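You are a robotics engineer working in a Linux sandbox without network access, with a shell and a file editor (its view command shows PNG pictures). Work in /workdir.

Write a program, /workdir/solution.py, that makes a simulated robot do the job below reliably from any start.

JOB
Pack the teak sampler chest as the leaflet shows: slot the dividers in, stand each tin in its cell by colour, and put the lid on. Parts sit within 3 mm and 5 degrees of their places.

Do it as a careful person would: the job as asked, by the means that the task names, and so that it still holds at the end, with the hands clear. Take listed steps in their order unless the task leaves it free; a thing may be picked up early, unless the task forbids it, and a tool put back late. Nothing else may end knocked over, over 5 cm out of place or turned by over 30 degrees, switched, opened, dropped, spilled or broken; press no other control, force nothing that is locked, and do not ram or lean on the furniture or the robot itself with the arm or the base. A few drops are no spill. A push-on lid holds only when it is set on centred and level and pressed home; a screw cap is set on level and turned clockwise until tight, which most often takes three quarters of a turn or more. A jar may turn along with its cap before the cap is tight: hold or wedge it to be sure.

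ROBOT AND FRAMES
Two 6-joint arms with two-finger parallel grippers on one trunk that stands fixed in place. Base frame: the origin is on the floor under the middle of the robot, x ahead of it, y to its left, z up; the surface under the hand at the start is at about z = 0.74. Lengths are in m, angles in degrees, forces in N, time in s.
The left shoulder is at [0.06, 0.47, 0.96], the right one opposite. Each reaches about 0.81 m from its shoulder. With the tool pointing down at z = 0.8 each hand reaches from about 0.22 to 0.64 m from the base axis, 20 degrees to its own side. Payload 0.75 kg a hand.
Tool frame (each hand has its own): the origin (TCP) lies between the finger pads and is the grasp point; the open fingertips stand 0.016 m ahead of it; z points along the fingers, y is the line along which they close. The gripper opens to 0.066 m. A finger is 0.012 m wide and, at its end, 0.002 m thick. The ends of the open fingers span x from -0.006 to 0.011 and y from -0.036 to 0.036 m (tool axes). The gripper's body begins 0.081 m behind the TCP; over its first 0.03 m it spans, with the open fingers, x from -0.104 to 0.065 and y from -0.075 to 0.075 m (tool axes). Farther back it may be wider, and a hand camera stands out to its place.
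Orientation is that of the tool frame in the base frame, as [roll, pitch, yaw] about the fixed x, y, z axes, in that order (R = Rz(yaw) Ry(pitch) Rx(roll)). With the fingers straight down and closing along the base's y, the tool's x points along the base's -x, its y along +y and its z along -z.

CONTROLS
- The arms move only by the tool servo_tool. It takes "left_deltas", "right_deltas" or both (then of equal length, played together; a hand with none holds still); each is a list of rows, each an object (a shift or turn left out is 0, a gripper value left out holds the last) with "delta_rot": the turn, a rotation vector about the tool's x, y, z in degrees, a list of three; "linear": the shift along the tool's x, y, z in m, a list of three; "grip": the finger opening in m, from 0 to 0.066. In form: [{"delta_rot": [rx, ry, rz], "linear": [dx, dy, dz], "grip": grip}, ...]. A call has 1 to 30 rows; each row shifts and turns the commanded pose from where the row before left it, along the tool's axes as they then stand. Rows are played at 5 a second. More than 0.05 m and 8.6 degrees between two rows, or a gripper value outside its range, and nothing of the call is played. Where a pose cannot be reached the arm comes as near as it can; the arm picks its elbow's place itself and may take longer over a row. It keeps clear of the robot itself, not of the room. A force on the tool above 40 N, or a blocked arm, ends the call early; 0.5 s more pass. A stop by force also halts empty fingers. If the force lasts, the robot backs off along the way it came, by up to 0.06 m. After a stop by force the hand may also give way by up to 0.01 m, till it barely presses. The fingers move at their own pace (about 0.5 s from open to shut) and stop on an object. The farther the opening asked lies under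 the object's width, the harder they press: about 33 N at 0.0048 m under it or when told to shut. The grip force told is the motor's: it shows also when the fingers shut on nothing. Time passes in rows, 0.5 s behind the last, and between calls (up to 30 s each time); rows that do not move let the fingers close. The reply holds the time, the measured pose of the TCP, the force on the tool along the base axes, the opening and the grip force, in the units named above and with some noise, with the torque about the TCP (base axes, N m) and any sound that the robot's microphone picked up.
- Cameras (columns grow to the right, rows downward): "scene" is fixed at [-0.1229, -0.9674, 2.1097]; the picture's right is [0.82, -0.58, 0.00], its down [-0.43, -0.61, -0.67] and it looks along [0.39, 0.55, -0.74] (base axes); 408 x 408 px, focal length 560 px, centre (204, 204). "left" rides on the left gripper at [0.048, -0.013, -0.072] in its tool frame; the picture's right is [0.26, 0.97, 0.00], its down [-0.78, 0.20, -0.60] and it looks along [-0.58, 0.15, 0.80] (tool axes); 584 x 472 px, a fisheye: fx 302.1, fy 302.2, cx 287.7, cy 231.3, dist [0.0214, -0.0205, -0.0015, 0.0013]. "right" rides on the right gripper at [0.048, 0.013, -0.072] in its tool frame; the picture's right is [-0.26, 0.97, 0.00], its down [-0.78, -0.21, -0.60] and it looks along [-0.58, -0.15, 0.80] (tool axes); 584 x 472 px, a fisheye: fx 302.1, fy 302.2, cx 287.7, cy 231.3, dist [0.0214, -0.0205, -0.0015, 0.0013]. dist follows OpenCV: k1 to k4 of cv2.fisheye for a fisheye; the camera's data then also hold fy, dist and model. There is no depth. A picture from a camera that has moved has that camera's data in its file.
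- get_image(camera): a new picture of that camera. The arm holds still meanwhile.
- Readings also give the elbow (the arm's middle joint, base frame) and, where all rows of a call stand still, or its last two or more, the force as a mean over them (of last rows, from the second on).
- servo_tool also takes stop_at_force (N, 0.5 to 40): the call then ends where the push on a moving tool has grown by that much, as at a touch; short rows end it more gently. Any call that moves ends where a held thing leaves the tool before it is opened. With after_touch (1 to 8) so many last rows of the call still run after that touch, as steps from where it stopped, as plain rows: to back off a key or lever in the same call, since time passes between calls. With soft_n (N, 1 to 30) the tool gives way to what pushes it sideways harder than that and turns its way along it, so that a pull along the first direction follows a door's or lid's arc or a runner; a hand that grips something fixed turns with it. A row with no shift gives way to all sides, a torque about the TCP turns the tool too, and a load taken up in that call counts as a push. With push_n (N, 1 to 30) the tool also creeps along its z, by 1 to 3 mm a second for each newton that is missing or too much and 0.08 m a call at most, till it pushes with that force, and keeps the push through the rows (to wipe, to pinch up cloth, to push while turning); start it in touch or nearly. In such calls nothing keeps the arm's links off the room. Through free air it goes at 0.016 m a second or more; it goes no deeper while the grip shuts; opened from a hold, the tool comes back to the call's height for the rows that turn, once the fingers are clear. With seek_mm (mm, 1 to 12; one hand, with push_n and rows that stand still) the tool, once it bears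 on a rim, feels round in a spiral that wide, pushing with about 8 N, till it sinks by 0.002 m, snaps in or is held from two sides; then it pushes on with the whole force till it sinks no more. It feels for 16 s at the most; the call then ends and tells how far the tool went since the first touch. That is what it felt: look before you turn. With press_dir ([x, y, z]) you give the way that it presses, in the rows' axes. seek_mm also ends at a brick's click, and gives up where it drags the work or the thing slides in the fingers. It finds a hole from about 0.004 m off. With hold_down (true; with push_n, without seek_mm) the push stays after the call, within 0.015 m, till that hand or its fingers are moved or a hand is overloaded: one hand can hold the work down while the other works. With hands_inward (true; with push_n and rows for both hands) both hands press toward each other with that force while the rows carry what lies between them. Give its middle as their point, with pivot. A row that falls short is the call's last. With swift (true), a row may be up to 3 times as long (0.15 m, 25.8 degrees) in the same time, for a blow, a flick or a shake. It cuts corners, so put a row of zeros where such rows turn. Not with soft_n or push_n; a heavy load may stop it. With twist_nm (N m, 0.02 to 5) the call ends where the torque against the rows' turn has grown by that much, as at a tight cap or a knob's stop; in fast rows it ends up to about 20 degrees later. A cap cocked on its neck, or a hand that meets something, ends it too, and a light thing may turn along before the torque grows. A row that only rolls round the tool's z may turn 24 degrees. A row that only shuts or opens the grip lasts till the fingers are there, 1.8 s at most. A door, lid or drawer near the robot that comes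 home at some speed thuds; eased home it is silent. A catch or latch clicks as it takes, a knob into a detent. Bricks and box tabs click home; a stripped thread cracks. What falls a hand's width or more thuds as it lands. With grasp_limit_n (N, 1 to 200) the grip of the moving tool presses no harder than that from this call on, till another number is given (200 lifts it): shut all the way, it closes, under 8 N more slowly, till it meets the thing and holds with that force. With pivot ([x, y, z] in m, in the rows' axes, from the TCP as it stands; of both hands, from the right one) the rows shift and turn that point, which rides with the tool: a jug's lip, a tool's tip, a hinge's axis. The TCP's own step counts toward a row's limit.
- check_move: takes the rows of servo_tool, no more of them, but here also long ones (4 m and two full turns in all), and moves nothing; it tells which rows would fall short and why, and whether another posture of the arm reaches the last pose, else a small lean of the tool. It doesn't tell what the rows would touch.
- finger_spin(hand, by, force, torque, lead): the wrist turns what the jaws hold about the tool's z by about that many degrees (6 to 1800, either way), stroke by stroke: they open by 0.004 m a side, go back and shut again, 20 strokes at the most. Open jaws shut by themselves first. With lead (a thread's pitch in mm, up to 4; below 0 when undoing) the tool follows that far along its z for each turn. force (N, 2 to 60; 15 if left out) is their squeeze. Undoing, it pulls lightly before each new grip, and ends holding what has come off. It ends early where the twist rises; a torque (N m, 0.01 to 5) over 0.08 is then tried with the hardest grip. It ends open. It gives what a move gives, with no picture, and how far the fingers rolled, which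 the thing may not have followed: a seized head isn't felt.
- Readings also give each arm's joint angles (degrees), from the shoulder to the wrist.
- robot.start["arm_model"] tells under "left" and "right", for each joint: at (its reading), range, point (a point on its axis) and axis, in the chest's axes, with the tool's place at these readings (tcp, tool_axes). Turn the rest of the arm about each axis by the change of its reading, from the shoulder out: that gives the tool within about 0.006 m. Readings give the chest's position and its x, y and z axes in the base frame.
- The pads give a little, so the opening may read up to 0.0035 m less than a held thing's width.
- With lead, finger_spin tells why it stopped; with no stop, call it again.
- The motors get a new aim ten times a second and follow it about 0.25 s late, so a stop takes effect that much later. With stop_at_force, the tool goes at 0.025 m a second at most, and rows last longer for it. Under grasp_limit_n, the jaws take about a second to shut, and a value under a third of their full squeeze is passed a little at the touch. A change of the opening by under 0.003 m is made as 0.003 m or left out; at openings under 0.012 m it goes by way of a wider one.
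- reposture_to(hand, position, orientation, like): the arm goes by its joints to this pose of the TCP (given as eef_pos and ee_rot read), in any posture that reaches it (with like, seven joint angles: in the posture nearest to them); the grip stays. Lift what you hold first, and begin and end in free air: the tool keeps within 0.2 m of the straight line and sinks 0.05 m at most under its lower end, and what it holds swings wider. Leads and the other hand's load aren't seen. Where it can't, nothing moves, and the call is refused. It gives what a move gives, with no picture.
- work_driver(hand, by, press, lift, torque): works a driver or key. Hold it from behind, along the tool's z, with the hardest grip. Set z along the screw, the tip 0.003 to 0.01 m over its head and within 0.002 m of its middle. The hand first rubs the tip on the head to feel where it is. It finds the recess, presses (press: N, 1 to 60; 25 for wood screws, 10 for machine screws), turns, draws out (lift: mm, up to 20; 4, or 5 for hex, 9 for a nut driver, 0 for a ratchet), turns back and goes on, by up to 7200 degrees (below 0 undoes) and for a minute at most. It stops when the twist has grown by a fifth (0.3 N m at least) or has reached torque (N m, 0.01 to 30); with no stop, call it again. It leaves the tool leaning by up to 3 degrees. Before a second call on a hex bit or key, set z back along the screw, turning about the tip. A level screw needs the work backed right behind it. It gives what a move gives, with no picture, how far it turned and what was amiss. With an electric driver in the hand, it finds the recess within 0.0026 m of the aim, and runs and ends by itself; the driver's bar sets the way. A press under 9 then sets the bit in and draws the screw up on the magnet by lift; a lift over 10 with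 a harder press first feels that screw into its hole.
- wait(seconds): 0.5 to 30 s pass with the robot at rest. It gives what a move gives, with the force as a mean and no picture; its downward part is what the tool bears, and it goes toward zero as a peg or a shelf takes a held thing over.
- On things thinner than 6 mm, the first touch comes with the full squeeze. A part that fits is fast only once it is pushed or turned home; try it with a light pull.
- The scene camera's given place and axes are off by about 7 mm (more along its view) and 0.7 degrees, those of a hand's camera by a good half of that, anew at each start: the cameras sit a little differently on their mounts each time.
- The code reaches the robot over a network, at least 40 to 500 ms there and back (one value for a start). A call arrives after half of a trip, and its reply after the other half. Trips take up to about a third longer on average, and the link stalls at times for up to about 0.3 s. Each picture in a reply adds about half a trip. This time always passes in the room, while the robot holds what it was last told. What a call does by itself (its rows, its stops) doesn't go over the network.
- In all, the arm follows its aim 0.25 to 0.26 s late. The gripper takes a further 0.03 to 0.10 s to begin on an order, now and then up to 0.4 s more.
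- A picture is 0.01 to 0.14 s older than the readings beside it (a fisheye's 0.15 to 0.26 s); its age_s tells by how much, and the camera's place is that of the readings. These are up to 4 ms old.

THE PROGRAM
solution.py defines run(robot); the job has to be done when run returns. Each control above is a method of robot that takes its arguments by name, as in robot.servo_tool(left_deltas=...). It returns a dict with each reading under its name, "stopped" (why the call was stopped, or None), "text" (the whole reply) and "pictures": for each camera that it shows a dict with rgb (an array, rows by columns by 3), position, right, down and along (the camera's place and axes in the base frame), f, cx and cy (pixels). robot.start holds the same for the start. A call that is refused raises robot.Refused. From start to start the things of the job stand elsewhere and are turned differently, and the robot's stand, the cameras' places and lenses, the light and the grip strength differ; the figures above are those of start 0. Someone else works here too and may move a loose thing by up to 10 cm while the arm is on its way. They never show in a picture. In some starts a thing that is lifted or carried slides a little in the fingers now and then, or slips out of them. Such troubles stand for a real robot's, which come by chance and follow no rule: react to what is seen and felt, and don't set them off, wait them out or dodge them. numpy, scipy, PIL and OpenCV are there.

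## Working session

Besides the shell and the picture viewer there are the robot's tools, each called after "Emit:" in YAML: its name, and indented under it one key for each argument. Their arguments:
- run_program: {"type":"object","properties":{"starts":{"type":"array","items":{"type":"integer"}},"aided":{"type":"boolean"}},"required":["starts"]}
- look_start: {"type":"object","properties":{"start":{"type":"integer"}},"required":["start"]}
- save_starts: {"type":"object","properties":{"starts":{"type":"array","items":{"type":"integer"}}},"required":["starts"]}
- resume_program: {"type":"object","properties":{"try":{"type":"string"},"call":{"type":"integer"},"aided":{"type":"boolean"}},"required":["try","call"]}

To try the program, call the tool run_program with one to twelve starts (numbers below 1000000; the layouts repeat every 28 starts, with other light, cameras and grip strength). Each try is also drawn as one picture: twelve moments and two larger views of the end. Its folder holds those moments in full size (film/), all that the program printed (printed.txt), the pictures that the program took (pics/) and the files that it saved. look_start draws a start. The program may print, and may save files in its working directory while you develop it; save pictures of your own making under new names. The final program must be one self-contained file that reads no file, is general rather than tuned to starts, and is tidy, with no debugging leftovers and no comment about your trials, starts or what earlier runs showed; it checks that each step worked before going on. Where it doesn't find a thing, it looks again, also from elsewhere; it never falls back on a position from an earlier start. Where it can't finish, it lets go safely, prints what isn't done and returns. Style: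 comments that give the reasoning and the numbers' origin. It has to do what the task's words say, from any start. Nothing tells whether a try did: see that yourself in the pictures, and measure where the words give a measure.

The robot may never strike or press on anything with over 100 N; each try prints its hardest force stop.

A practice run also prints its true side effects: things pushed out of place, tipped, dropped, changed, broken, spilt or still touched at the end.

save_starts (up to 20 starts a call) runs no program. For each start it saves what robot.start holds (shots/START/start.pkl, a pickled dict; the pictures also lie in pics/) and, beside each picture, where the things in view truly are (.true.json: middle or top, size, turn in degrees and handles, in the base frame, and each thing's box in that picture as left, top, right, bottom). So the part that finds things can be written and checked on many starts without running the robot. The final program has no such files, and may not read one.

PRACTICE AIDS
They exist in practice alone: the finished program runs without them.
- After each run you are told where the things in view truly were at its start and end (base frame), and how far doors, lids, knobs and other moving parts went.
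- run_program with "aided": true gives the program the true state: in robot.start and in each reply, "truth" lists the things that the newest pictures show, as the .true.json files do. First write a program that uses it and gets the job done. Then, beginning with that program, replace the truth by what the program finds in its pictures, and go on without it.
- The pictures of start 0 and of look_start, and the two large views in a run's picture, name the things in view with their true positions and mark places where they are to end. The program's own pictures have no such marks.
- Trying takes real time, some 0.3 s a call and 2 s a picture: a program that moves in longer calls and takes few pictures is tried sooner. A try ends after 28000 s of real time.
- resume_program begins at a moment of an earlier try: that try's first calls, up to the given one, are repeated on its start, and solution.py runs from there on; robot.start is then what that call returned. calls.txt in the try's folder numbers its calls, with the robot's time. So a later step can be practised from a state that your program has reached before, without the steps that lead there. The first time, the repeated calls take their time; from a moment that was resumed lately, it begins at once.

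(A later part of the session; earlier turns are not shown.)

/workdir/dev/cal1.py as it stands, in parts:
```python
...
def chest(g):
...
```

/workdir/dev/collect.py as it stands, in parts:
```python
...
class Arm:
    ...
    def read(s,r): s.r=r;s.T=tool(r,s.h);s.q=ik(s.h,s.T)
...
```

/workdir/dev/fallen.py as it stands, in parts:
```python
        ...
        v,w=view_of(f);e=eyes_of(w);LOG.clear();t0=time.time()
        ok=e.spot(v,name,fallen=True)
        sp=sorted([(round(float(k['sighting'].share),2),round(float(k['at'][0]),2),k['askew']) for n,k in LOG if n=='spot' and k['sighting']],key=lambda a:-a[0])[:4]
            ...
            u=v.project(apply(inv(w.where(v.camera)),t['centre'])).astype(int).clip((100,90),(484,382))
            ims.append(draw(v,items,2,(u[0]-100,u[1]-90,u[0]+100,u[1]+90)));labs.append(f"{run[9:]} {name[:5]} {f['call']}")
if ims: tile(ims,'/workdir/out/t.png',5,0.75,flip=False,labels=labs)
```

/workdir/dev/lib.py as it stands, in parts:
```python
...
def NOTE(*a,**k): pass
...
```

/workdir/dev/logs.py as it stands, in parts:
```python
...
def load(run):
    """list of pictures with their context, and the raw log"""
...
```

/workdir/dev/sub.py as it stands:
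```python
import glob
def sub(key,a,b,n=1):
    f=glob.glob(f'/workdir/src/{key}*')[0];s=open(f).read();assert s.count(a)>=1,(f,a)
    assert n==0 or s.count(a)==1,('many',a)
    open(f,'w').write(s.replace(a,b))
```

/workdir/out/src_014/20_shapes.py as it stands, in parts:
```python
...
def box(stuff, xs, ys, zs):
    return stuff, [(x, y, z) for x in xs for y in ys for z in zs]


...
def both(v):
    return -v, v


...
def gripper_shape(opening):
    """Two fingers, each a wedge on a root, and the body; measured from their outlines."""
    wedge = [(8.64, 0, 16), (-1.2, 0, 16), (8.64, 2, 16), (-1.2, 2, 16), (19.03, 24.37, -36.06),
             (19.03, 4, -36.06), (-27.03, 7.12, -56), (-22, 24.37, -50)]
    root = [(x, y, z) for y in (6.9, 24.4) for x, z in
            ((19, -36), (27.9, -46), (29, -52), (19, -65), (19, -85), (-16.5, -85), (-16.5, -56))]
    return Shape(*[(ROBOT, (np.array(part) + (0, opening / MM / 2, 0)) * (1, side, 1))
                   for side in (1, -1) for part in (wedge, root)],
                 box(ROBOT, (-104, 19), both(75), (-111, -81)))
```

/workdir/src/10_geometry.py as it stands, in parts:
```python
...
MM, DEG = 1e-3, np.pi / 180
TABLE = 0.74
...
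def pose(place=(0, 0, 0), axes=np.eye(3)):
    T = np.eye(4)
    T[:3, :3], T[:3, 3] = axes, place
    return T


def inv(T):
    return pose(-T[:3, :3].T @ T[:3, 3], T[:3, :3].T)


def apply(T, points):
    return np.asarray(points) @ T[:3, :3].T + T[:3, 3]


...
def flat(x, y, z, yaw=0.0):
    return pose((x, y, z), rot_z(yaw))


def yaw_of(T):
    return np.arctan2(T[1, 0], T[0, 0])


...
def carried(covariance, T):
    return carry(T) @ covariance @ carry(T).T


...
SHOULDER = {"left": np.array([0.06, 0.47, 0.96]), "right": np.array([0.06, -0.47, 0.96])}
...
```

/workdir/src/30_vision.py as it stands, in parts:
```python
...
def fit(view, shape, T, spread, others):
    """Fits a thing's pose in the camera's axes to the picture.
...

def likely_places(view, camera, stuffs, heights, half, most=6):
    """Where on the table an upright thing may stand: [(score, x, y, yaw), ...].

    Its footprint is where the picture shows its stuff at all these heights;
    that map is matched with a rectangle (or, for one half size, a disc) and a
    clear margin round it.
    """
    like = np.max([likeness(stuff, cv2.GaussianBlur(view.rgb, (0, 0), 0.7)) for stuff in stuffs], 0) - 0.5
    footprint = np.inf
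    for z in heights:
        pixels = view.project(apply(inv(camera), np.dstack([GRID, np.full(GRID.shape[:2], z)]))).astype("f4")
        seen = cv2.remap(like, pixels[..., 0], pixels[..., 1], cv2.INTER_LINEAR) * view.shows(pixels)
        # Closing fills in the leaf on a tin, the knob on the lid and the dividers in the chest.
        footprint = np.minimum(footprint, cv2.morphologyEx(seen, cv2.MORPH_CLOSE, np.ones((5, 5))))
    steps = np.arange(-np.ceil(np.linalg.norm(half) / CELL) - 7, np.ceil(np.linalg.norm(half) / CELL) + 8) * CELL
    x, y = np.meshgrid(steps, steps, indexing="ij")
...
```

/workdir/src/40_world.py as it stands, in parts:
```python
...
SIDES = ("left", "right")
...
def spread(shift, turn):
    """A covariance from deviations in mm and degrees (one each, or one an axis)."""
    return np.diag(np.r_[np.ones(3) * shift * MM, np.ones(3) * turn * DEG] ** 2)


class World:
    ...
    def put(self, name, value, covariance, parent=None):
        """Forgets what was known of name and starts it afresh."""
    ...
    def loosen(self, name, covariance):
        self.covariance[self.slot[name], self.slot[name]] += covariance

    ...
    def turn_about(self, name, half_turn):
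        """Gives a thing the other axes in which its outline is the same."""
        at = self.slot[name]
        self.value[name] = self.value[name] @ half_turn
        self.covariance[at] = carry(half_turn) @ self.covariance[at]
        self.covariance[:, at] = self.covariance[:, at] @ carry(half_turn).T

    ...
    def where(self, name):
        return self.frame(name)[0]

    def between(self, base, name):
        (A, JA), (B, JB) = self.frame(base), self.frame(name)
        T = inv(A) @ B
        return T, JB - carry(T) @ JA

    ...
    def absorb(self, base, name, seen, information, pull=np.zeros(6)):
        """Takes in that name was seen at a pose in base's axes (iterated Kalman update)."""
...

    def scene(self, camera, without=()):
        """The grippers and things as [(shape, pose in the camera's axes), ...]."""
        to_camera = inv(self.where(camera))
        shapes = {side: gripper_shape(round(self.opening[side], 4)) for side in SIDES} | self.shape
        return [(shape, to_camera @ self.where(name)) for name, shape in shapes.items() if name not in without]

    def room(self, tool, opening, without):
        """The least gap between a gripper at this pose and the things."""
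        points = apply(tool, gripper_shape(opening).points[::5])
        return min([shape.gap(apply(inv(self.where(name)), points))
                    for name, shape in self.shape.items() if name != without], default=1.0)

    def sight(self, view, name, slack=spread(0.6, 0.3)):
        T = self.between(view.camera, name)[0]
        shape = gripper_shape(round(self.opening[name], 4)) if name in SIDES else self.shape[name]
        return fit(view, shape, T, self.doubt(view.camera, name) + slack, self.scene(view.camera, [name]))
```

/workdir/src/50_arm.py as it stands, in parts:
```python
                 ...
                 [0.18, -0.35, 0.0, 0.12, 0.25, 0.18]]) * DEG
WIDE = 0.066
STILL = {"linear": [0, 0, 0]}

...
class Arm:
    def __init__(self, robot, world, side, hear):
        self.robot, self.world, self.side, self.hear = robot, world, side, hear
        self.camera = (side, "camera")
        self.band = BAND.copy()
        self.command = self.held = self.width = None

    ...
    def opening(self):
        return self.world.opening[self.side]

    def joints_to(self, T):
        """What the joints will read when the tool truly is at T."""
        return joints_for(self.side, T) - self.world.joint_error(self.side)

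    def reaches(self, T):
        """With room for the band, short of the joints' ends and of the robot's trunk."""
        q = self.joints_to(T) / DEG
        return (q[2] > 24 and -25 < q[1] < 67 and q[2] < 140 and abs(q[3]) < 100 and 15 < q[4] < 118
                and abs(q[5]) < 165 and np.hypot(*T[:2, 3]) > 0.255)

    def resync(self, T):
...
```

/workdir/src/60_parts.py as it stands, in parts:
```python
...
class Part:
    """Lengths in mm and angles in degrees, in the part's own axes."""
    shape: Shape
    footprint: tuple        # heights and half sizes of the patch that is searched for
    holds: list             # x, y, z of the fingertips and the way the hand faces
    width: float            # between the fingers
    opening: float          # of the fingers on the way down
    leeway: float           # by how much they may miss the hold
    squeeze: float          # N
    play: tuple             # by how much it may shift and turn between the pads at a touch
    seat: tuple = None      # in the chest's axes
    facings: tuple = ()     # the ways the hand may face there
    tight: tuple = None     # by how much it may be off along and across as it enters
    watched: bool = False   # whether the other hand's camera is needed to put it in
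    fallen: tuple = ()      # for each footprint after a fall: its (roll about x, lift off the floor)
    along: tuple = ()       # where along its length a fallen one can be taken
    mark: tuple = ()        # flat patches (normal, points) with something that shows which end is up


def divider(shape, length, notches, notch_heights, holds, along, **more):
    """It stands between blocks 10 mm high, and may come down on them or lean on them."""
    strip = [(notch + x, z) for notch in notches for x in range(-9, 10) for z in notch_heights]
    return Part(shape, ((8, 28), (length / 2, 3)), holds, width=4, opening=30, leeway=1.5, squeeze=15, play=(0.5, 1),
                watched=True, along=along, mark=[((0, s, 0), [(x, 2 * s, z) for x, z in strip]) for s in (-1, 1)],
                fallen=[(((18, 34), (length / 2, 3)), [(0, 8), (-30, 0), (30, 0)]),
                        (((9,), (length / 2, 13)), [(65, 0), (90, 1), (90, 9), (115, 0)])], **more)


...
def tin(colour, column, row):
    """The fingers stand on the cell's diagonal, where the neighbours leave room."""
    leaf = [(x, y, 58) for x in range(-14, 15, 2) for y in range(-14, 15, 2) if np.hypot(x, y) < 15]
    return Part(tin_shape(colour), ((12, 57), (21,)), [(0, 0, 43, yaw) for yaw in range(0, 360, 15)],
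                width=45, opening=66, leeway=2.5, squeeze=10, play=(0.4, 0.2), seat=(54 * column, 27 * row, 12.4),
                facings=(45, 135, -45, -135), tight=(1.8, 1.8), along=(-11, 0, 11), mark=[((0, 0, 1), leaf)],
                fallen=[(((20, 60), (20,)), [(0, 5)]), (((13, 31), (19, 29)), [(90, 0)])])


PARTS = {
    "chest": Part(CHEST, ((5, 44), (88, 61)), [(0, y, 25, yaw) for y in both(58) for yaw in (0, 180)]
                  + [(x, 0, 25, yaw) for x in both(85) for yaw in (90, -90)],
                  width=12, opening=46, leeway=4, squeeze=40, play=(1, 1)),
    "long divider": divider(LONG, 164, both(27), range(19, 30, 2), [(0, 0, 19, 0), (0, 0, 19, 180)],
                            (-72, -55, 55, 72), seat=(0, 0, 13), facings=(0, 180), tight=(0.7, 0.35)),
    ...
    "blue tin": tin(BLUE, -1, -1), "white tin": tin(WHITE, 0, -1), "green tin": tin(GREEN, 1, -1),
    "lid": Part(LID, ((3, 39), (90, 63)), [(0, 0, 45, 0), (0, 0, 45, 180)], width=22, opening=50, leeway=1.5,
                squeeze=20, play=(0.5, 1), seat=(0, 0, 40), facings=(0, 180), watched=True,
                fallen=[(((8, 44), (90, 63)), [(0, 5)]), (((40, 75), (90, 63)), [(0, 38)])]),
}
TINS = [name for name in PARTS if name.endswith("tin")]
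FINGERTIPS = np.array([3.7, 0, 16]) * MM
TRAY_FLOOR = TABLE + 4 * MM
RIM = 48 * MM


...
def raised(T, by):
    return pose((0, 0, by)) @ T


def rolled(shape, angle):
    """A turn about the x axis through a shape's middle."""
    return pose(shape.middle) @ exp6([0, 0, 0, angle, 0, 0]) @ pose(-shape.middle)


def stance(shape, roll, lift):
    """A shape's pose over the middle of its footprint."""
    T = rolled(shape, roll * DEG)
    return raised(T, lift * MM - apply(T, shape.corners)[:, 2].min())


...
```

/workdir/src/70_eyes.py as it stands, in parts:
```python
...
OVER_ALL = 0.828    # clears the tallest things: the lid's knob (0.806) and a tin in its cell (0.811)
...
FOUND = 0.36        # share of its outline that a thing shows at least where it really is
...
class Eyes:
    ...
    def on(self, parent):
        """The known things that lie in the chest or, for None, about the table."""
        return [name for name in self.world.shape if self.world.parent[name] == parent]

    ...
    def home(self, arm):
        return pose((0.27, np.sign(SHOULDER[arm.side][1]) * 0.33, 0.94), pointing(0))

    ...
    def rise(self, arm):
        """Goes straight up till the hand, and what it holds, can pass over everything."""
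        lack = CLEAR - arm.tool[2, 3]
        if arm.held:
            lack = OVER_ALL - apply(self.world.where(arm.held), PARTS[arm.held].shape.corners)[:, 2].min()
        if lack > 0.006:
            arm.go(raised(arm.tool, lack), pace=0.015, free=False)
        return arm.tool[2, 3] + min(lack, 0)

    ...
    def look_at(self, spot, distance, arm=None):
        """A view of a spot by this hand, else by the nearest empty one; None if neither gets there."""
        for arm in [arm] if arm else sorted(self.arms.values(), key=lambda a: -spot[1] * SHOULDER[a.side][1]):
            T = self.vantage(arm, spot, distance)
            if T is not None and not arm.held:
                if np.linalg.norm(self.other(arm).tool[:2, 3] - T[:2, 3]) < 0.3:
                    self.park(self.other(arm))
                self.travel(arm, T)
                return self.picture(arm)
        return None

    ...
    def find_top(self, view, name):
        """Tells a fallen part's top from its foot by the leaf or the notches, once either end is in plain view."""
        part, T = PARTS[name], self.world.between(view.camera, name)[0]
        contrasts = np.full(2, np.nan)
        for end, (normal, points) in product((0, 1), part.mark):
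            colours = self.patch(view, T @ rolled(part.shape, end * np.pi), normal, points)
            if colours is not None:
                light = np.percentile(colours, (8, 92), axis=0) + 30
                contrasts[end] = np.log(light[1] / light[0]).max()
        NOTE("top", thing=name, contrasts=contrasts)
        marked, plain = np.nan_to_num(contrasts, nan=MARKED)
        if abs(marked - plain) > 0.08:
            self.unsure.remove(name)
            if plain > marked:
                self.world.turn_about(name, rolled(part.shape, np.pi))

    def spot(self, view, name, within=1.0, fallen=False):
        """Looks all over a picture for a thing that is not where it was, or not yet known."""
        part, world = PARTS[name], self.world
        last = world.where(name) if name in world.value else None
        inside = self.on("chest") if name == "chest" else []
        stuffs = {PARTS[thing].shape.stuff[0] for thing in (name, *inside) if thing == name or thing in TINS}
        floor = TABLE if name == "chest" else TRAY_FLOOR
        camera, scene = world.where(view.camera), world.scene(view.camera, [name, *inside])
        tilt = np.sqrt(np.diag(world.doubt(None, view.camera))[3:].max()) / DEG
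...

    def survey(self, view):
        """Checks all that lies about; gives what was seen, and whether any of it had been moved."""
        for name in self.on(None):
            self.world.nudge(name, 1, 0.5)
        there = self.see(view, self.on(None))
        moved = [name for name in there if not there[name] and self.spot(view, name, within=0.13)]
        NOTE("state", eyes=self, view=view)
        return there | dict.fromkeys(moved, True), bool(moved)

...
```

View /workdir/out/t.png

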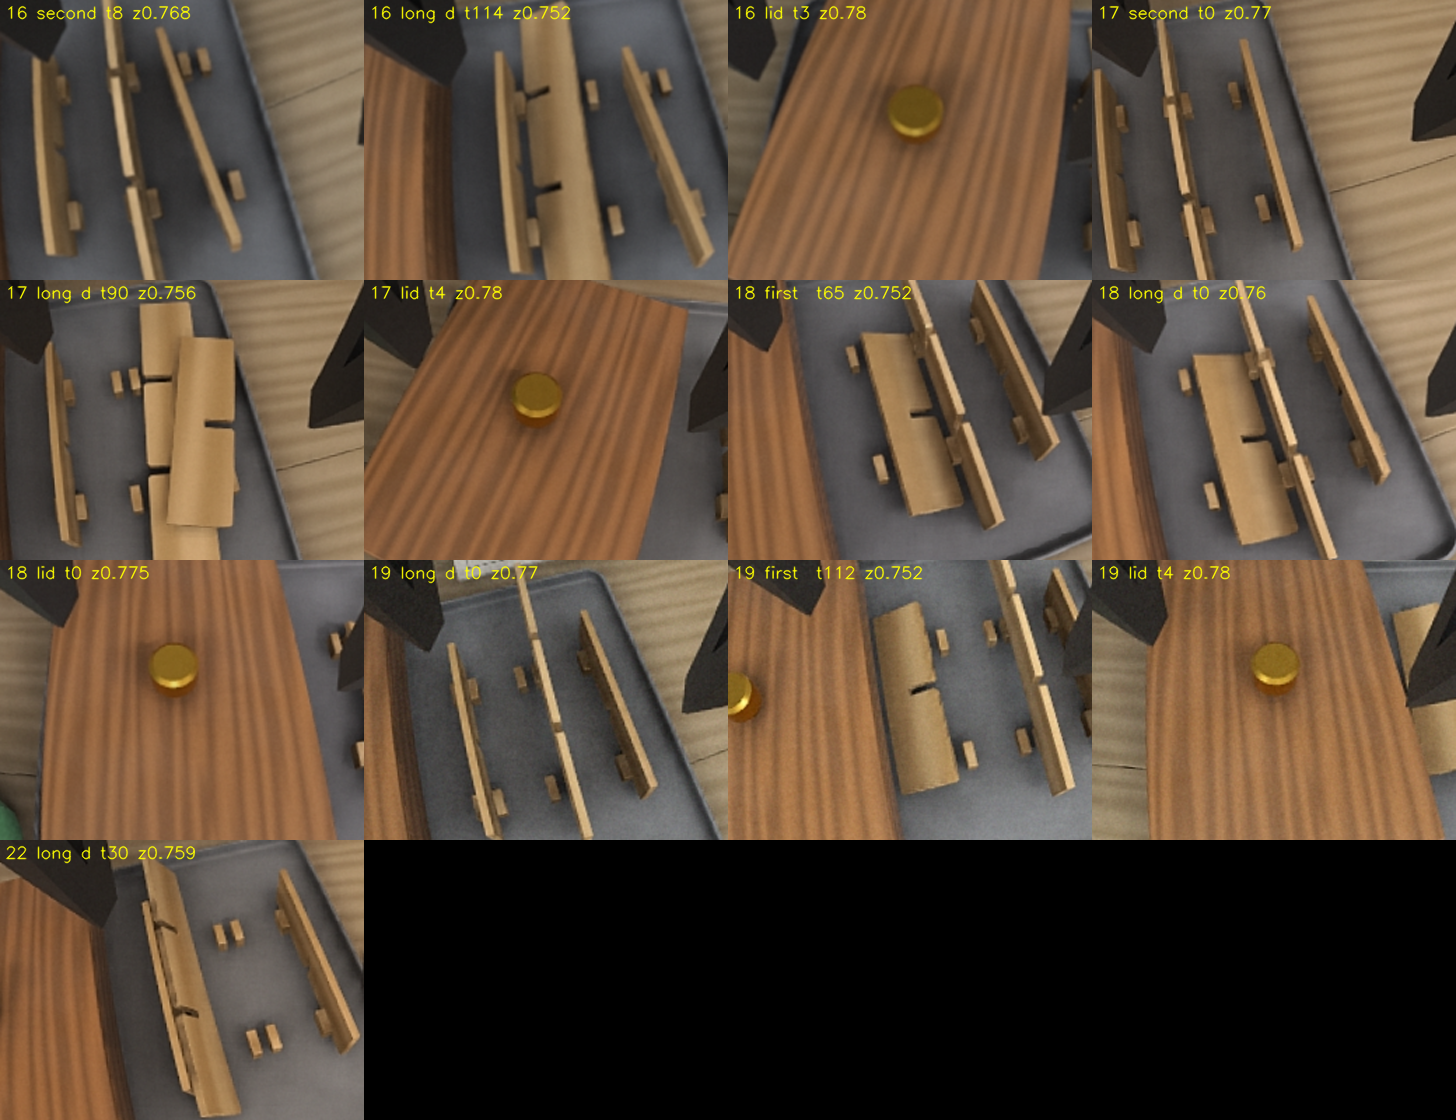

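```bash
cd /workdir && python3 - <<'E'
import json,glob,numpy as np,cv2
im=np.full((700,1300,3),255,'u1')
P=lambda x,y:(int(650-y*1000),int(700-(x-0.15)*1000))
seen=set()
for d in sorted(glob.glob('shots/*')):
    f=glob.glob(d+'/pics/*scene*.true.json') or glob.glob(d+'/*scene*.true.json')
    if not f: continue
    j=json.load(open(f[0]));j=j if isinstance(j,list) else j.get('things',j)
    for t in j:
        seen.add(t['name'])
        if 'tin' not in t['name'] and 'divider' not in t['name'] and 'size' in t:
            a=np.radians(t.get('yaw',0));R=np.array([[np.cos(a),-np.sin(a)],[np.sin(a),np.cos(a)]])
            c=[R@(np.array(s)*t['size'][:2]/2)+t.get('centre',t.get('top'))[:2] for s in ((1,1),(1,-1),(-1,-1),(-1,1))]
            col=(0,0,255) if 'chest' in t['name'] else (255,0,0) if 'tray' in t['name'] else (0,160,0)
            cv2.polylines(im,[np.array([P(*p) for p in c])],True,col)
for x in (0.215,0.3,0.4,0.5,0.6): cv2.line(im,P(x,-.65),P(x,.65),(180,180,180));cv2.putText(im,str(x),P(x,.64),0,.5,(0,0,0))
for y in np.arange(-.5,.51,.1): cv2.line(im,P(.15,y),P(.85,y),(220,220,220));cv2.putText(im,f'{y:.1f}',P(.16,y),0,.5,(0,0,0))
cv2.imwrite('out/t.png',im);print(seen)
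E
```

```text
{'teak chest', 'ginger tin', 'green t-shirt', 'jasmine tin', 'long divider', 'short divider', 'pandan tin', 'teak lid', 'rosella tin', 'oolong tin', 'woodwork tray', 'tin tray', 'smoked tin', 'chest leaflet'}
```

View /workdir/out/t.png

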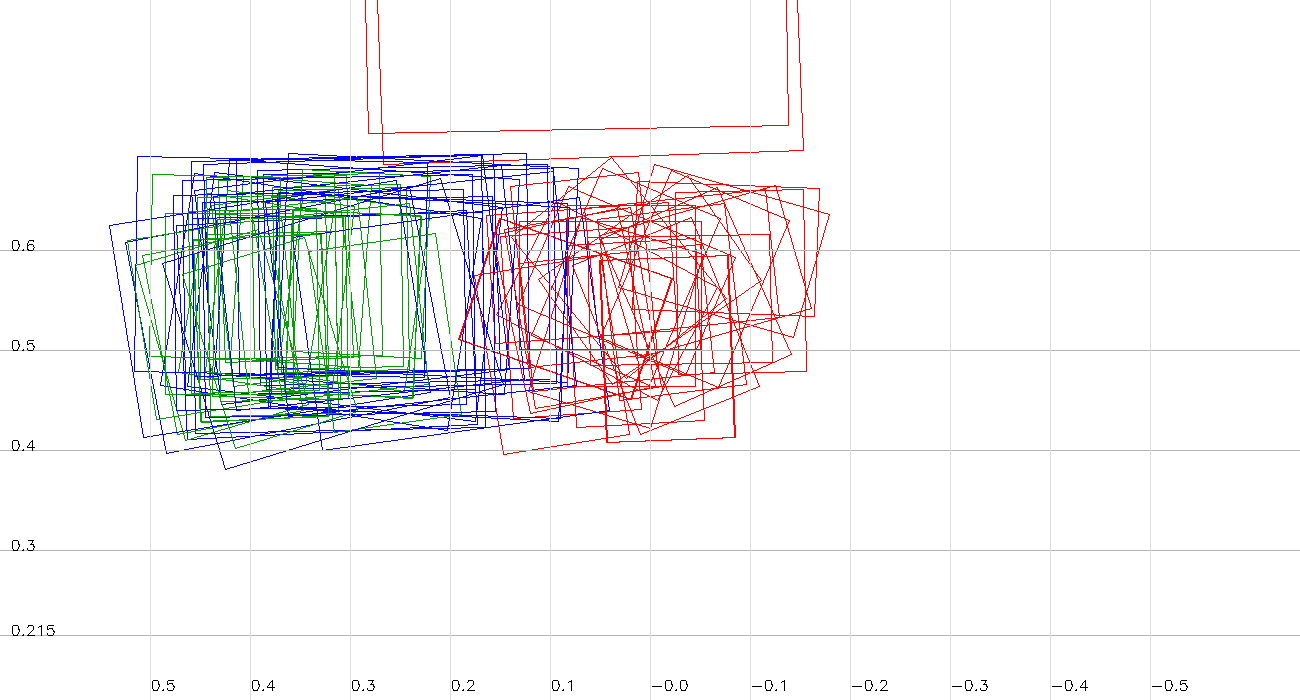

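```bash
cd /workdir && cp -r src out/src_017 && cd dev && python3 - <<'E'
from sub import sub
# ---- geometry / shapes / world
sub('20',"box(ROBOT, (-104, 19), both(75), (-111, -81)))","box(ROBOT, (-104, 65), both(75), (-150, -81)))")
sub('40','''    def scene(self, camera, without=()):
        """The grippers and things as [(shape, pose in the camera's axes), ...]."""
        to_camera = inv(self.where(camera))
        shapes = {side: gripper_shape(round(self.opening[side], 4)) for side in SIDES} | self.shape
        return [(shape, to_camera @ self.where(name)) for name, shape in shapes.items() if name not in without]

    def room(self, tool, opening, without):
        """The least gap between a gripper at this pose and the things."""
        points = apply(tool, gripper_shape(opening).points[::5])
        return min([shape.gap(apply(inv(self.where(name)), points))
                    for name, shape in self.shape.items() if name != without], default=1.0)

    def sight(self, view, name, slack=spread(0.6, 0.3)):
        T = self.between(view.camera, name)[0]
        shape = gripper_shape(round(self.opening[name], 4)) if name in SIDES else self.shape[name]
        return fit(view, shape, T, self.doubt(view.camera, name) + slack, self.scene(view.camera, [name]))''',
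'''    def shape_of(self, name):
        return gripper_shape(round(self.opening[name], 4)) if name in SIDES else self.shape[name]

    def scene(self, camera, without=()):
        """The grippers and things as [(shape, pose in the camera's axes), ...]."""
        to_camera = inv(self.where(camera))
        return [(self.shape_of(name), to_camera @ self.where(name))
                for name in (*SIDES, *self.shape) if name not in without]

    def gap(self, points, names):
        """The least distance from these points to the named things or grippers."""
        return min([self.shape_of(name).gap(apply(inv(self.where(name)), points)) for name in names], default=1.0)

    def sight(self, view, name, slack=spread(0.6, 0.3)):
        return fit(view, self.shape_of(name), self.between(view.camera, name)[0],
                   self.doubt(view.camera, name) + slack, self.scene(view.camera, [name]))''')
sub('30','''def likely_places(view, camera, stuffs, heights, half, most=6):''','''def likely_places(view, camera, stuffs, floor, sizes, most=6):''')
sub('30','''    """Where on the table an upright thing may stand: [(score, x, y, yaw), ...].

    Its footprint is where the picture shows its stuff at all these heights;
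    that map is matched with a rectangle (or, for one half size, a disc) and a
    clear margin round it.
    """
''','''    """Where on a floor a thing may be: [(score, x, y, yaw), ...].

    sizes holds heights and half sizes in mm. The footprint is where the picture
    shows the thing's stuff at all these heights; that map is matched with a
    rectangle (or, for one half size, a disc) and a clear margin round it.
    """
    heights, half = floor + np.array(sizes[0]) * MM, np.array(sizes[1]) * MM
''')
# ---- arm
sub('50','''WIDE = 0.066
''','''# The joints' ranges, less room for the band and short of a straight elbow or wrist.
RANGE = np.array([[-170, -25, 24, -125, 15, -165], [170, 67, 140, 125, 118, 165]]) * DEG
WIDE = 0.066
''')
sub('50','''    def reaches(self, T):
        """With room for the band, short of the joints' ends and of the robot's trunk."""
        q = self.joints_to(T) / DEG
        return (q[2] > 24 and -25 < q[1] < 67 and q[2] < 140 and abs(q[3]) < 100 and 15 < q[4] < 118
                and abs(q[5]) < 165 and np.hypot(*T[:2, 3]) > 0.255)
''','''    def strain(self, T):
        """0 with all joints in the middle of their ranges, 1 with one at an end."""
        return (abs(2 * self.joints_to(T) - RANGE.sum(0)) / (RANGE[1] - RANGE[0])).max()

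    def reaches(self, T):
        """Nearer than 0.255 m to the base's axis the hand would meet the trunk."""
        return np.hypot(*T[:2, 3]) > 0.255 and self.strain(T) < 1
''')
sub('50','''        self.camera = (side, "camera")
''','''        self.camera, self.outward = (side, "camera"), np.sign(SHOULDER[side][1])
''')
# ---- parts
sub('60','''    width: float            # between the fingers
''','')
sub('60','''    fallen: tuple = ()      # for each footprint after a fall: its (roll about x, lift off the floor)
''','''    fallen: tuple = ()      # footprints after a fall, each with its stances: (roll about x, give or take, lift)
''')
sub('60','holds, width=4, opening=30','holds, opening=30')
sub('60','''[(0, 8), (-30, 0), (30, 0)]),
                        (((9,), (length / 2, 13)), [(65, 0), (90, 1), (90, 9), (115, 0)])], **more)''',
'''[(0, 2, 10), (0, 10, 6), (-30, 10, 0), (30, 10, 0)]),
                        (((9,), (length / 2, 13)), [(65, 10, 0), (90, 10, 1), (90, 10, 9), (115, 10, 0)])], **more)''')
sub('60','width=45, opening=66','opening=66')
sub('60','along=(-11, 0, 11)','along=(-11, 0)')
sub('60','fallen=[(((20, 60), (20,)), [(0, 5)]), (((13, 31), (19, 29)), [(90, 0)])])','fallen=[(((20, 60), (20,)), [(0, 1, 3)]), (((13, 31), (19, 29)), [(90, 4, 0)])])')
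sub('60','width=12, opening=46','opening=46')
sub('60','width=22, opening=50','opening=50')
sub('60','fallen=[(((8, 44), (90, 63)), [(0, 5)]), (((40, 75), (90, 63)), [(0, 38)])]),','fallen=[(((8, 44), (90, 63)), [(0, 4, 3)])]),')
sub('60','''RIM = 48 * MM
''','''RIM = 48 * MM               # of the chest, over the table
''')
sub('60','''def stance(shape, roll, lift):
    """A shape's pose over the middle of its footprint."""
    T = rolled(shape, roll * DEG)
    return raised(T, lift * MM - apply(T, shape.corners)[:, 2].min())
''','''def lowest(shape, T):
    return apply(T, shape.corners)[:, 2].min()


def width_between(shape, held):
    """How wide a shape, at this pose in the tool's axes, is between the pads."""
    x, y, z = (apply(held, shape.points) - FINGERTIPS).T
    return np.ptp(y[(abs(x) < 6 * MM) & (abs(y) < WIDE / 2) & (z < 0)])
''')
E
cd /workdir && python3 - <<'E'
s=open('src/70_eyes.py').read()
a=s.index('    def spot(self');b=s.index('    def survey(self')
s=s[:a]+'''    def guesses(self, view, name, fallen):
        """Where a thing may be, going by its colour: (score, pose, its spread, whether it stands level)."""
        part, world, camera = PARTS[name], self.world, self.world.where(view.camera)
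        inside = set(self.on("chest")) & set(TINS) if name == "chest" else ()
        stuffs = {PARTS[thing].shape.stuff[0] for thing in (name, *inside)}
        floor = TABLE if name == "chest" else TRAY_FLOOR
        tilt = np.sqrt(np.diag(world.doubt(None, view.camera))[3:].max()) / DEG
        for score, x, y, yaw in likely_places(view, camera, stuffs, floor, part.footprint):
            if score > 0.5:
                yield score + 0.1, flat(x, y, floor, yaw), spread(5 + tilt, (0.5 + tilt, 0.5 + tilt, 5)), True
        # What has fallen may lie on the table or on top of the chest.
        for (footprint, stances), on_chest in product(part.fallen if fallen else (), (False, True)):
            floor = TABLE + 42 * MM if on_chest else TRAY_FLOOR
            places = likely_places(view, camera, stuffs, floor, footprint)
            for (score, x, y, yaw), (roll, sway, lift) in product(places, stances):
                if score > 0.35 and (not on_chest or np.linalg.norm(world.where("chest")[:2, 3] - (x, y)) < 0.1):
                    T = rolled(part.shape, roll * DEG)
                    T = flat(x, y, floor + lift * MM - lowest(part.shape, T), yaw) @ T
                    T[:2, 3] += (x, y) - apply(T, part.shape.middle)[:2]
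                    about_middle = pose(-part.shape.middle, rolled(part.shape, roll * DEG)[:3, :3])
                    yield score, T, carried(spread(5, (sway, min(sway, 4), 5)), about_middle), False

    def spot(self, view, name, within=1.0):
        """Looks all over a picture for a thing that is not where it was, or not yet known."""
        part, world, camera = PARTS[name], self.world, self.world.where(view.camera)
        last = world.where(name) if name in world.value else None
        fallen = last is not None and name not in world.shape
        inside = self.on("chest") if name == "chest" else []
        scene = world.scene(view.camera, [name, *inside])
        twins = [other for other in world.shape if other != name and PARTS[other].shape.stuff[0] == part.shape.stuff[0]]
        found = []
        for score, T, doubt, level in self.guesses(view, name, fallen):
            if last is not None and np.linalg.norm(last[:2, 3] - T[:2, 3]) > within:
                continue
            if last is not None and level:
                T = T @ flat(0, 0, 0, np.pi * (last[:2, 0] @ T[:2, 0] < 0))
            contents = [(world.shape[other], inv(camera) @ T @ world.value[other]) for other in inside]
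            sighting = fit(view, part.shape, inv(camera) @ T, doubt, scene + contents)
            NOTE("spot", thing=name, at=(score, *T[:2, 3], yaw_of(T)), sighting=sighting, askew=not level and (round(np.arccos(T[2, 2]) / DEG), round(lowest(part.shape, T), 3)))
            # Lid and empty chest differ in knob and grooves; and no thing lies within its known twin.
            if sighting and sighting.share > FOUND + 0.1 and sighting.least > 0.25:
                core = apply(camera @ sighting.pose, np.array([(-12, 0, 9), (12, 0, 9)]) * MM)
                if world.gap(core, twins) > (6 if level else 1) * MM:
                    found.append((sighting.share + score / 2, sighting, T[2, 3], doubt, level))
        if found:
            _, sighting, floor, doubt, level = max(found, key=lambda entry: entry[0])
            T = camera @ sighting.pose
            if level:
                T = flat(*T[:2, 3], floor, yaw_of(T))
                doubt = spread((60, 60, 0.2), (0.1, 0.1, 20)) if name == "chest" else spread((60, 60, 1.5), (0.5, 0.5, 20))
            world.shape[name] = part.shape
            world.put(name, T, doubt)
            world.absorb(view.camera, name, *sighting[:3])
            if fallen and part.mark:
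                self.unsure.add(name)
                self.find_top(view, name)
            NOTE("phase", text=f"    spotted {name} {world.where(name)[:3, 3].round(3)} {level} {np.arccos(world.where(name)[2, 2].clip(-1, 1)) / DEG:.0f} {sighting.share:.2f}")
        return bool(found)

'''+s[b:]
s=s.replace('''                self.world.turn_about(name, rolled(part.shape, np.pi))
''','''                self.world.turn_about(name, rolled(part.shape, np.pi))
                self.world.loosen(name, spread(2, 0))
''')
s=s.replace("np.sign(SHOULDER[arm.side][1])","arm.outward").replace("-spot[1] * SHOULDER[a.side][1]","-spot[1] * a.outward")
s=s.replace("lack = OVER_ALL - apply(self.world.where(arm.held), PARTS[arm.held].shape.corners)[:, 2].min()","lack = OVER_ALL - lowest(PARTS[arm.held].shape, self.world.where(arm.held))")
open('src/70_eyes.py','w').write(s)
E
sed -i 's/ok=e.spot(v,name,fallen=True)/ok=e.spot(v,name)/; s/(u\[0\]-100,u\[1\]-90,u\[0\]+100,u\[1\]+90)/(u,440,400)/' dev/fallen.py && cd dev && python3 fallen.py '017_*' 'divider|lid' 4 2>&1 | cut -c1-210
```

```text
017_start16 second short divider true [0.526, 0.126, 0.768] tilt 8 yaw -1.0
    61 err [ 1. -8. -8.] tilt 2.0 [array([nan, nan])] [(0.95, 0.9, False), (0.88, 0.81, (0, np.float64(0.754))), (0.84, 0.81, (30, np.float64(0.744))), (0.79, 0.77, False)] 1.6s
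    63 err [ 1. -7. -8.] tilt 0.0 [array([nan, nan])] [(0.97, 0.77, (0, np.float64(0.754))), (0.96, 0.77, (0, np.float64(0.75))), (0.89, 0.75, False), (0.89, 0.66, (0, np.float64(0.75)))] 1.9s
    65 err [28. 27. -3.] tilt 159.0 [array([0.24, 0.72])] [(0.94, 0.65, (0, np.float64(0.75))), (0.93, 0.67, (0, np.float64(0.75))), (0.88, 0.65, (30, np.float64(0.744))), (0.8, 0.53, (0, np.float64(0.75)))] 2.
    69 err [-1. -6. -1.] tilt 8.0 [array([nan, nan])] [(0.86, 0.65, (0, np.float64(0.75))), (0.8, 0.61, (0, np.float64(0.75))), (0.78, 0.61, (0, np.float64(0.754))), (0.64, 0.71, False)] 1.8s
017_start16 long divider true [0.556, 0.171, 0.752] tilt 114 yaw -8.0
    93 err [-1. -6.  2.] tilt 116.0 [array([0.74, 0.19])] [(0.79, 0.68, (115, np.float64(0.744))), (0.78, 0.68, (90, np.float64(0.745))), (0.78, 0.68, (90, np.float64(0.753))), (0.72, 0.48, (30, np.float64(0.74
    95 err [-1. -6.  1.] tilt 116.0 [array([0.74, 0.2 ])] [(0.77, 0.66, (115, np.float64(0.744))), (0.73, 0.66, (90, np.float64(0.753))), (0.68, 0.66, (65, np.float64(0.744))), (0.64, 0.46, (30, np.float64(0.74
    97 err [-1. -6.  0.] tilt 115.0 [array([0.69, 0.17])] [(0.72, 0.69, (115, np.float64(0.744))), (0.71, 0.69, (90, np.float64(0.753))), (0.68, 0.69, (90, np.float64(0.745))), (0.49, 0.69, (65, np.float64(0.74
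    101 err [-1. -6. -0.] tilt 114.0 [array([0.55, 0.17])] [(0.83, 0.5, (115, np.float64(0.744))), (0.82, 0.5, (90, np.float64(0.745))), (0.82, 0.5, (90, np.float64(0.753))), (0.76, 0.44, (30, np.float64(0.744)
017_start16 lid true [0.567, 0.289, 0.78] tilt 3 yaw -18.0
    189 err [-0. -4. -2.] tilt 1.0 [] [(0.77, 0.9, (0, np.float64(0.747))), (0.76, 0.98, False)] 0.6s
    191 err [-2. -3. -2.] tilt 2.0 [] [(0.76, 0.84, False), (0.76, 0.78, (0, np.float64(0.747)))] 0.6s
    193 err [-2. -4. -3.] tilt 2.0 [] [(0.76, 0.63, False), (0.76, 0.57, (0, np.float64(0.747)))] 0.6s
    195 err [ 2. -3. -1.] tilt 2.0 [] [(0.8, 0.65, False), (0.8, 0.6, (0, np.float64(0.747))), (0.51, 0.48, (0, np.float64(0.747)))] 0.7s
017_start17 second short divider true [0.561, 0.202, 0.77] tilt 0 yaw 1.0
    54 err [-1.  2. -4.] tilt 4.0 [array([nan, nan])] [(0.95, 0.72, (0, np.float64(0.75))), (0.95, 0.58, (0, np.float64(0.75))), (0.94, 0.58, (30, np.float64(0.744))), (0.93, 0.58, (0, np.float64(0.754)))] 1.7s
    56 err [-1.  3. -5.] tilt 0.0 [array([nan, nan])] [(0.86, 0.61, (0, np.float64(0.75))), (0.84, 0.71, False), (0.84, 0.61, (0, np.float64(0.754))), (0.83, 0.81, (0, np.float64(0.754)))] 1.8s
    58 err [15. 54. -6.] tilt 160.0 [array([0.43, 0.53])] [(0.89, 0.71, (0, np.float64(0.75))), (0.85, 0.67, (30, np.float64(0.744))), (0.83, 0.44, (0, np.float64(0.75))), (0.82, 0.71, (0, np.float64(0.754)))] 
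    62 err [-1.  5. -5.] tilt 1.0 [array([ nan, 0.19])] [(0.89, 1.02, False), (0.89, 0.97, (0, np.float64(0.75))), (0.88, 0.97, (0, np.float64(0.754))), (0.85, 0.83, (0, np.float64(0.754)))] 2.1s
017_start17 long divider true [0.569, 0.224, 0.756] tilt 90 yaw -6.0
    80 err [-9. 19.  4.] tilt 0.0 [array([nan, nan])] [(0.78, 0.64, False), (0.71, 0.53, (0, np.float64(0.754))), (0.59, 0.73, (115, np.float64(0.744))), (0.58, 0.5, (0, np.float64(0.754)))] 2.0s
    82 err [-5. 18.  4.] tilt 0.0 [array([nan, nan])] [(0.77, 0.53, (0, np.float64(0.754))), (0.76, 0.65, False), (0.62, 0.73, (90, np.float64(0.745))), (0.62, 0.73, (90, np.float64(0.753)))] 2.0s
    84 err [ 0.  0. -6.] tilt 89.0 [array([nan, nan])] [(0.66, 0.5, (65, np.float64(0.744))), (0.66, 0.5, (90, np.float64(0.745))), (0.61, 0.5, (115, np.float64(0.744))), (0.59, 0.5, (90, np.float64(0.753)))] 2
    86 err [-2.  3.  1.] tilt 97.0 [array([0.82, 0.35])] [(0.53, 0.6, (90, np.float64(0.745))), (0.53, 0.6, (90, np.float64(0.753))), (0.52, 0.6, (115, np.float64(0.744))), (0.47, 0.47, (30, np.float64(0.744)))
017_start17 lid true [0.562, 0.397, 0.78] tilt 4 yaw -12.0
    180 err [-1.  5. -3.] tilt 1.0 [] [(0.84, 0.87, (0, np.float64(0.747))), (0.82, 0.94, False)] 0.6s
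    182 err [-1.  4. -3.] tilt 3.0 [] [(0.85, 0.83, False), (0.85, 0.76, (0, np.float64(0.747))), (0.41, 0.38, (0, np.float64(0.747)))] 0.6s
    184 err [-1.  4. -3.] tilt 2.0 [] [(0.91, 0.58, (0, np.float64(0.747))), (0.89, 0.66, False)] 0.6s
    186 err [-1.  4. -2.] tilt 3.0 [] [(0.89, 0.69, False), (0.89, 0.63, (0, np.float64(0.747))), (0.44, 0.65, False), (0.42, 0.65, False)] 0.7s
017_start18 first short divider true [0.563, 0.187, 0.752] tilt 65 yaw 1.0
    62 err [ 4.  0. -8.] tilt 61.0 [array([0.06, 0.91])] [(0.81, 0.84, (0, np.float64(0.754))), (0.8, 0.62, (30, np.float64(0.744))), (0.77, 0.9, False), (0.77, 0.75, (90, np.float64(0.745)))] 1.8s
    64 err [-11. -24.   9.] tilt 27.0 [array([nan, nan])] [(0.92, 0.9, (0, np.float64(0.754))), (0.84, 0.9, (0, np.float64(0.75))), (0.83, 0.63, False), (0.81, 0.96, False)] 1.9s
    66 err [ 2. -0. -1.] tilt 114.0 [array([nan, nan])] [(0.8, 0.48, (90, np.float64(0.745))), (0.79, 0.48, (115, np.float64(0.744))), (0.72, 0.48, (90, np.float64(0.753))), (0.32, 0.44, (0, np.float64(0.754)))
    70 err [ 2. -1. -1.] tilt 64.0 [array([0.79, 0.13])] [(0.82, 0.65, False), (0.82, 0.53, (0, np.float64(0.75))), (0.8, 0.61, (30, np.float64(0.744))), (0.72, 0.53, (0, np.float64(0.754)))] 1.6s
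017_start18 long divider true [0.57, 0.167, 0.76] tilt 0 yaw 1.0
    86 err [ 2. -3. -0.] tilt 1.0 [array([nan, nan])] [(0.68, 0.49, (0, np.float64(0.75))), (0.66, 0.49, (0, np.float64(0.754))), (0.56, 0.49, (30, np.float64(0.744))), (0.51, 0.55, (90, np.float64(0.753)))] 1.
    88 err [ 1. -3.  1.] tilt 1.0 [array([nan, nan])] [(0.77, 0.62, False), (0.66, 0.52, (0, np.float64(0.754))), (0.66, 0.52, (0, np.float64(0.75))), (0.66, 0.52, (30, np.float64(0.744)))] 2.2s
    90 err [ 3. -4. -3.] tilt 1.0 [array([nan, nan])] [(0.87, 0.5, (0, np.float64(0.754))), (0.87, 0.5, (0, np.float64(0.75))), (0.83, 0.5, (30, np.float64(0.744))), (0.51, 0.58, (65, np.float64(0.744)))] 1.6s
    94 err [ 3. -3. -1.] tilt 0.0 [array([nan, nan])] [(0.77, 0.58, (0, np.float64(0.754))), (0.76, 0.58, (0, np.float64(0.75))), (0.63, 0.58, (30, np.float64(0.744))), (0.58, 0.66, (0, np.float64(0.75)))] 1.8s
017_start18 lid true [0.573, 0.31, 0.775] tilt 0 yaw 3.0
    174 err [ 4.  3. -1.] tilt 0.0 [] [(0.79, 0.94, False), (0.78, 0.82, (0, np.float64(0.747)))] 0.5s
    176 err [ 5.  2. -1.] tilt 0.0 [] [(0.91, 0.87, False), (0.91, 0.76, (0, np.float64(0.747))), (0.48, 0.43, (0, np.float64(0.747)))] 0.6s
    178 err [ 5.  3. -1.] tilt 1.0 [] [(0.75, 0.6, (0, np.float64(0.747))), (0.74, 0.68, False)] 0.6s
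    180 err [ 5.  2. -0.] tilt 0.0 [] [(0.83, 0.79, False), (0.83, 0.67, (0, np.float64(0.747)))] 0.6s
017_start19 long divider true [0.59, 0.166, 0.77] tilt 0 yaw -1.0
    55 NOT FOUND [(0.42, 0.52, (0, np.float64(0.75))), (0.36, 0.63, False), (0.36, 0.52, (0, np.float64(0.754))), (0.35, 0.63, False)]
    57 NOT FOUND [(0.48, 0.67, False), (0.47, 0.67, False), (0.46, 0.67, False), (0.45, 0.67, False)]
    59 err [ 4. -3. -1.] tilt 1.0 [array([nan, nan])] [(0.82, 0.48, (0, np.float64(0.754))), (0.78, 0.48, (0, np.float64(0.75))), (0.74, 0.48, (30, np.float64(0.744))), (0.45, 0.64, False)] 2.5s
    63 err [ 6. -1. -5.] tilt 1.0 [array([nan, nan])] [(0.88, 0.88, False), (0.88, 0.8, (0, np.float64(0.754))), (0.88, 0.8, (0, np.float64(0.75))), (0.75, 0.67, False)] 2.3s
017_start19 first short divider true [0.582, 0.23, 0.752] tilt 112 yaw 1.0
    79 err [ 3. -2. -1.] tilt 113.0 [array([0.22, 0.8 ])] [(0.85, 0.62, (30, np.float64(0.744))), (0.84, 0.62, (0, np.float64(0.754))), (0.84, 0.62, (0, np.float64(0.75))), (0.83, 0.69, False)] 1.8s
    81 err [ 4. -2. -0.] tilt 113.0 [array([0.22, 0.92])] [(0.79, 0.72, False), (0.79, 0.86, (90, np.float64(0.753))), (0.78, 0.65, (0, np.float64(0.754))), (0.78, 0.86, (65, np.float64(0.744)))] 2.3s
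    83 err [2. 1. 3.] tilt 59.0 [array([nan, nan])] [(0.74, 0.39, (30, np.float64(0.744))), (0.66, 0.49, (65, np.float64(0.744))), (0.61, 0.49, (90, np.float64(0.745))), (0.55, 0.49, (90, np.float64(0.753)))] 1
    85 err [ 4. -2. -1.] tilt 112.0 [array([0.26, 0.48])] [(0.83, 0.8, (90, np.float64(0.745))), (0.83, 0.8, (90, np.float64(0.753))), (0.77, 0.8, (65, np.float64(0.744))), (0.72, 0.39, (30, np.float64(0.744)))
017_start19 lid true [0.568, 0.324, 0.78] tilt 4 yaw 8.0
    160 err [ 3. -2. -3.] tilt 2.0 [] [(0.79, 0.83, (0, np.float64(0.747))), (0.77, 0.9, False)] 0.6s
    162 err [ 5. -2. -2.] tilt 3.0 [] [(0.8, 0.8, False), (0.78, 0.74, (0, np.float64(0.747)))] 0.6s
    164 err [ 4. -6. -1.] tilt 3.0 [] [(0.75, 0.63, False), (0.75, 0.57, (0, np.float64(0.747)))] 0.6s
    166 err [ 3. -3. -2.] tilt 2.0 [] [(0.88, 0.64, (0, np.float64(0.747))), (0.85, 0.72, False)] 0.6s
017_start22 long divider true [0.588, 0.257, 0.759] tilt 30 yaw 7.0
    50 err [ 5. -2. -2.] tilt 30.0 [array([0.79, 0.21])] [(0.91, 0.7, (30, np.float64(0.744))), (0.85, 0.8, False), (0.8, 0.7, (0, np.float64(0.754))), (0.71, 0.7, (30, np.float64(0.744)))] 1.8s
    52 err [ 3. -3.  0.] tilt 30.0 [array([0.71, 0.19])] [(0.87, 0.69, (30, np.float64(0.744))), (0.82, 0.79, False), (0.81, 0.69, (0, np.float64(0.754))), (0.72, 0.77, (115, np.float64(0.744)))] 2.2s
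    54 err [13.  4.  6.] tilt 13.0 [array([nan, nan])] [(0.61, 0.48, (0, np.float64(0.75))), (0.58, 0.5, (0, np.float64(0.75))), (0.53, 0.5, (30, np.float64(0.744))), (0.49, 0.5, (0, np.float64(0.754)))] 2.0s
    56 err [ 8. -2. -4.] tilt 29.0 [array([0.97, 0.25])] [(0.85, 0.55, (30, np.float64(0.744))), (0.84, 0.55, (0, np.float64(0.75))), (0.69, 0.75, (90, np.float64(0.753))), (0.66, 0.75, (90, np.float64(0.745)))
```

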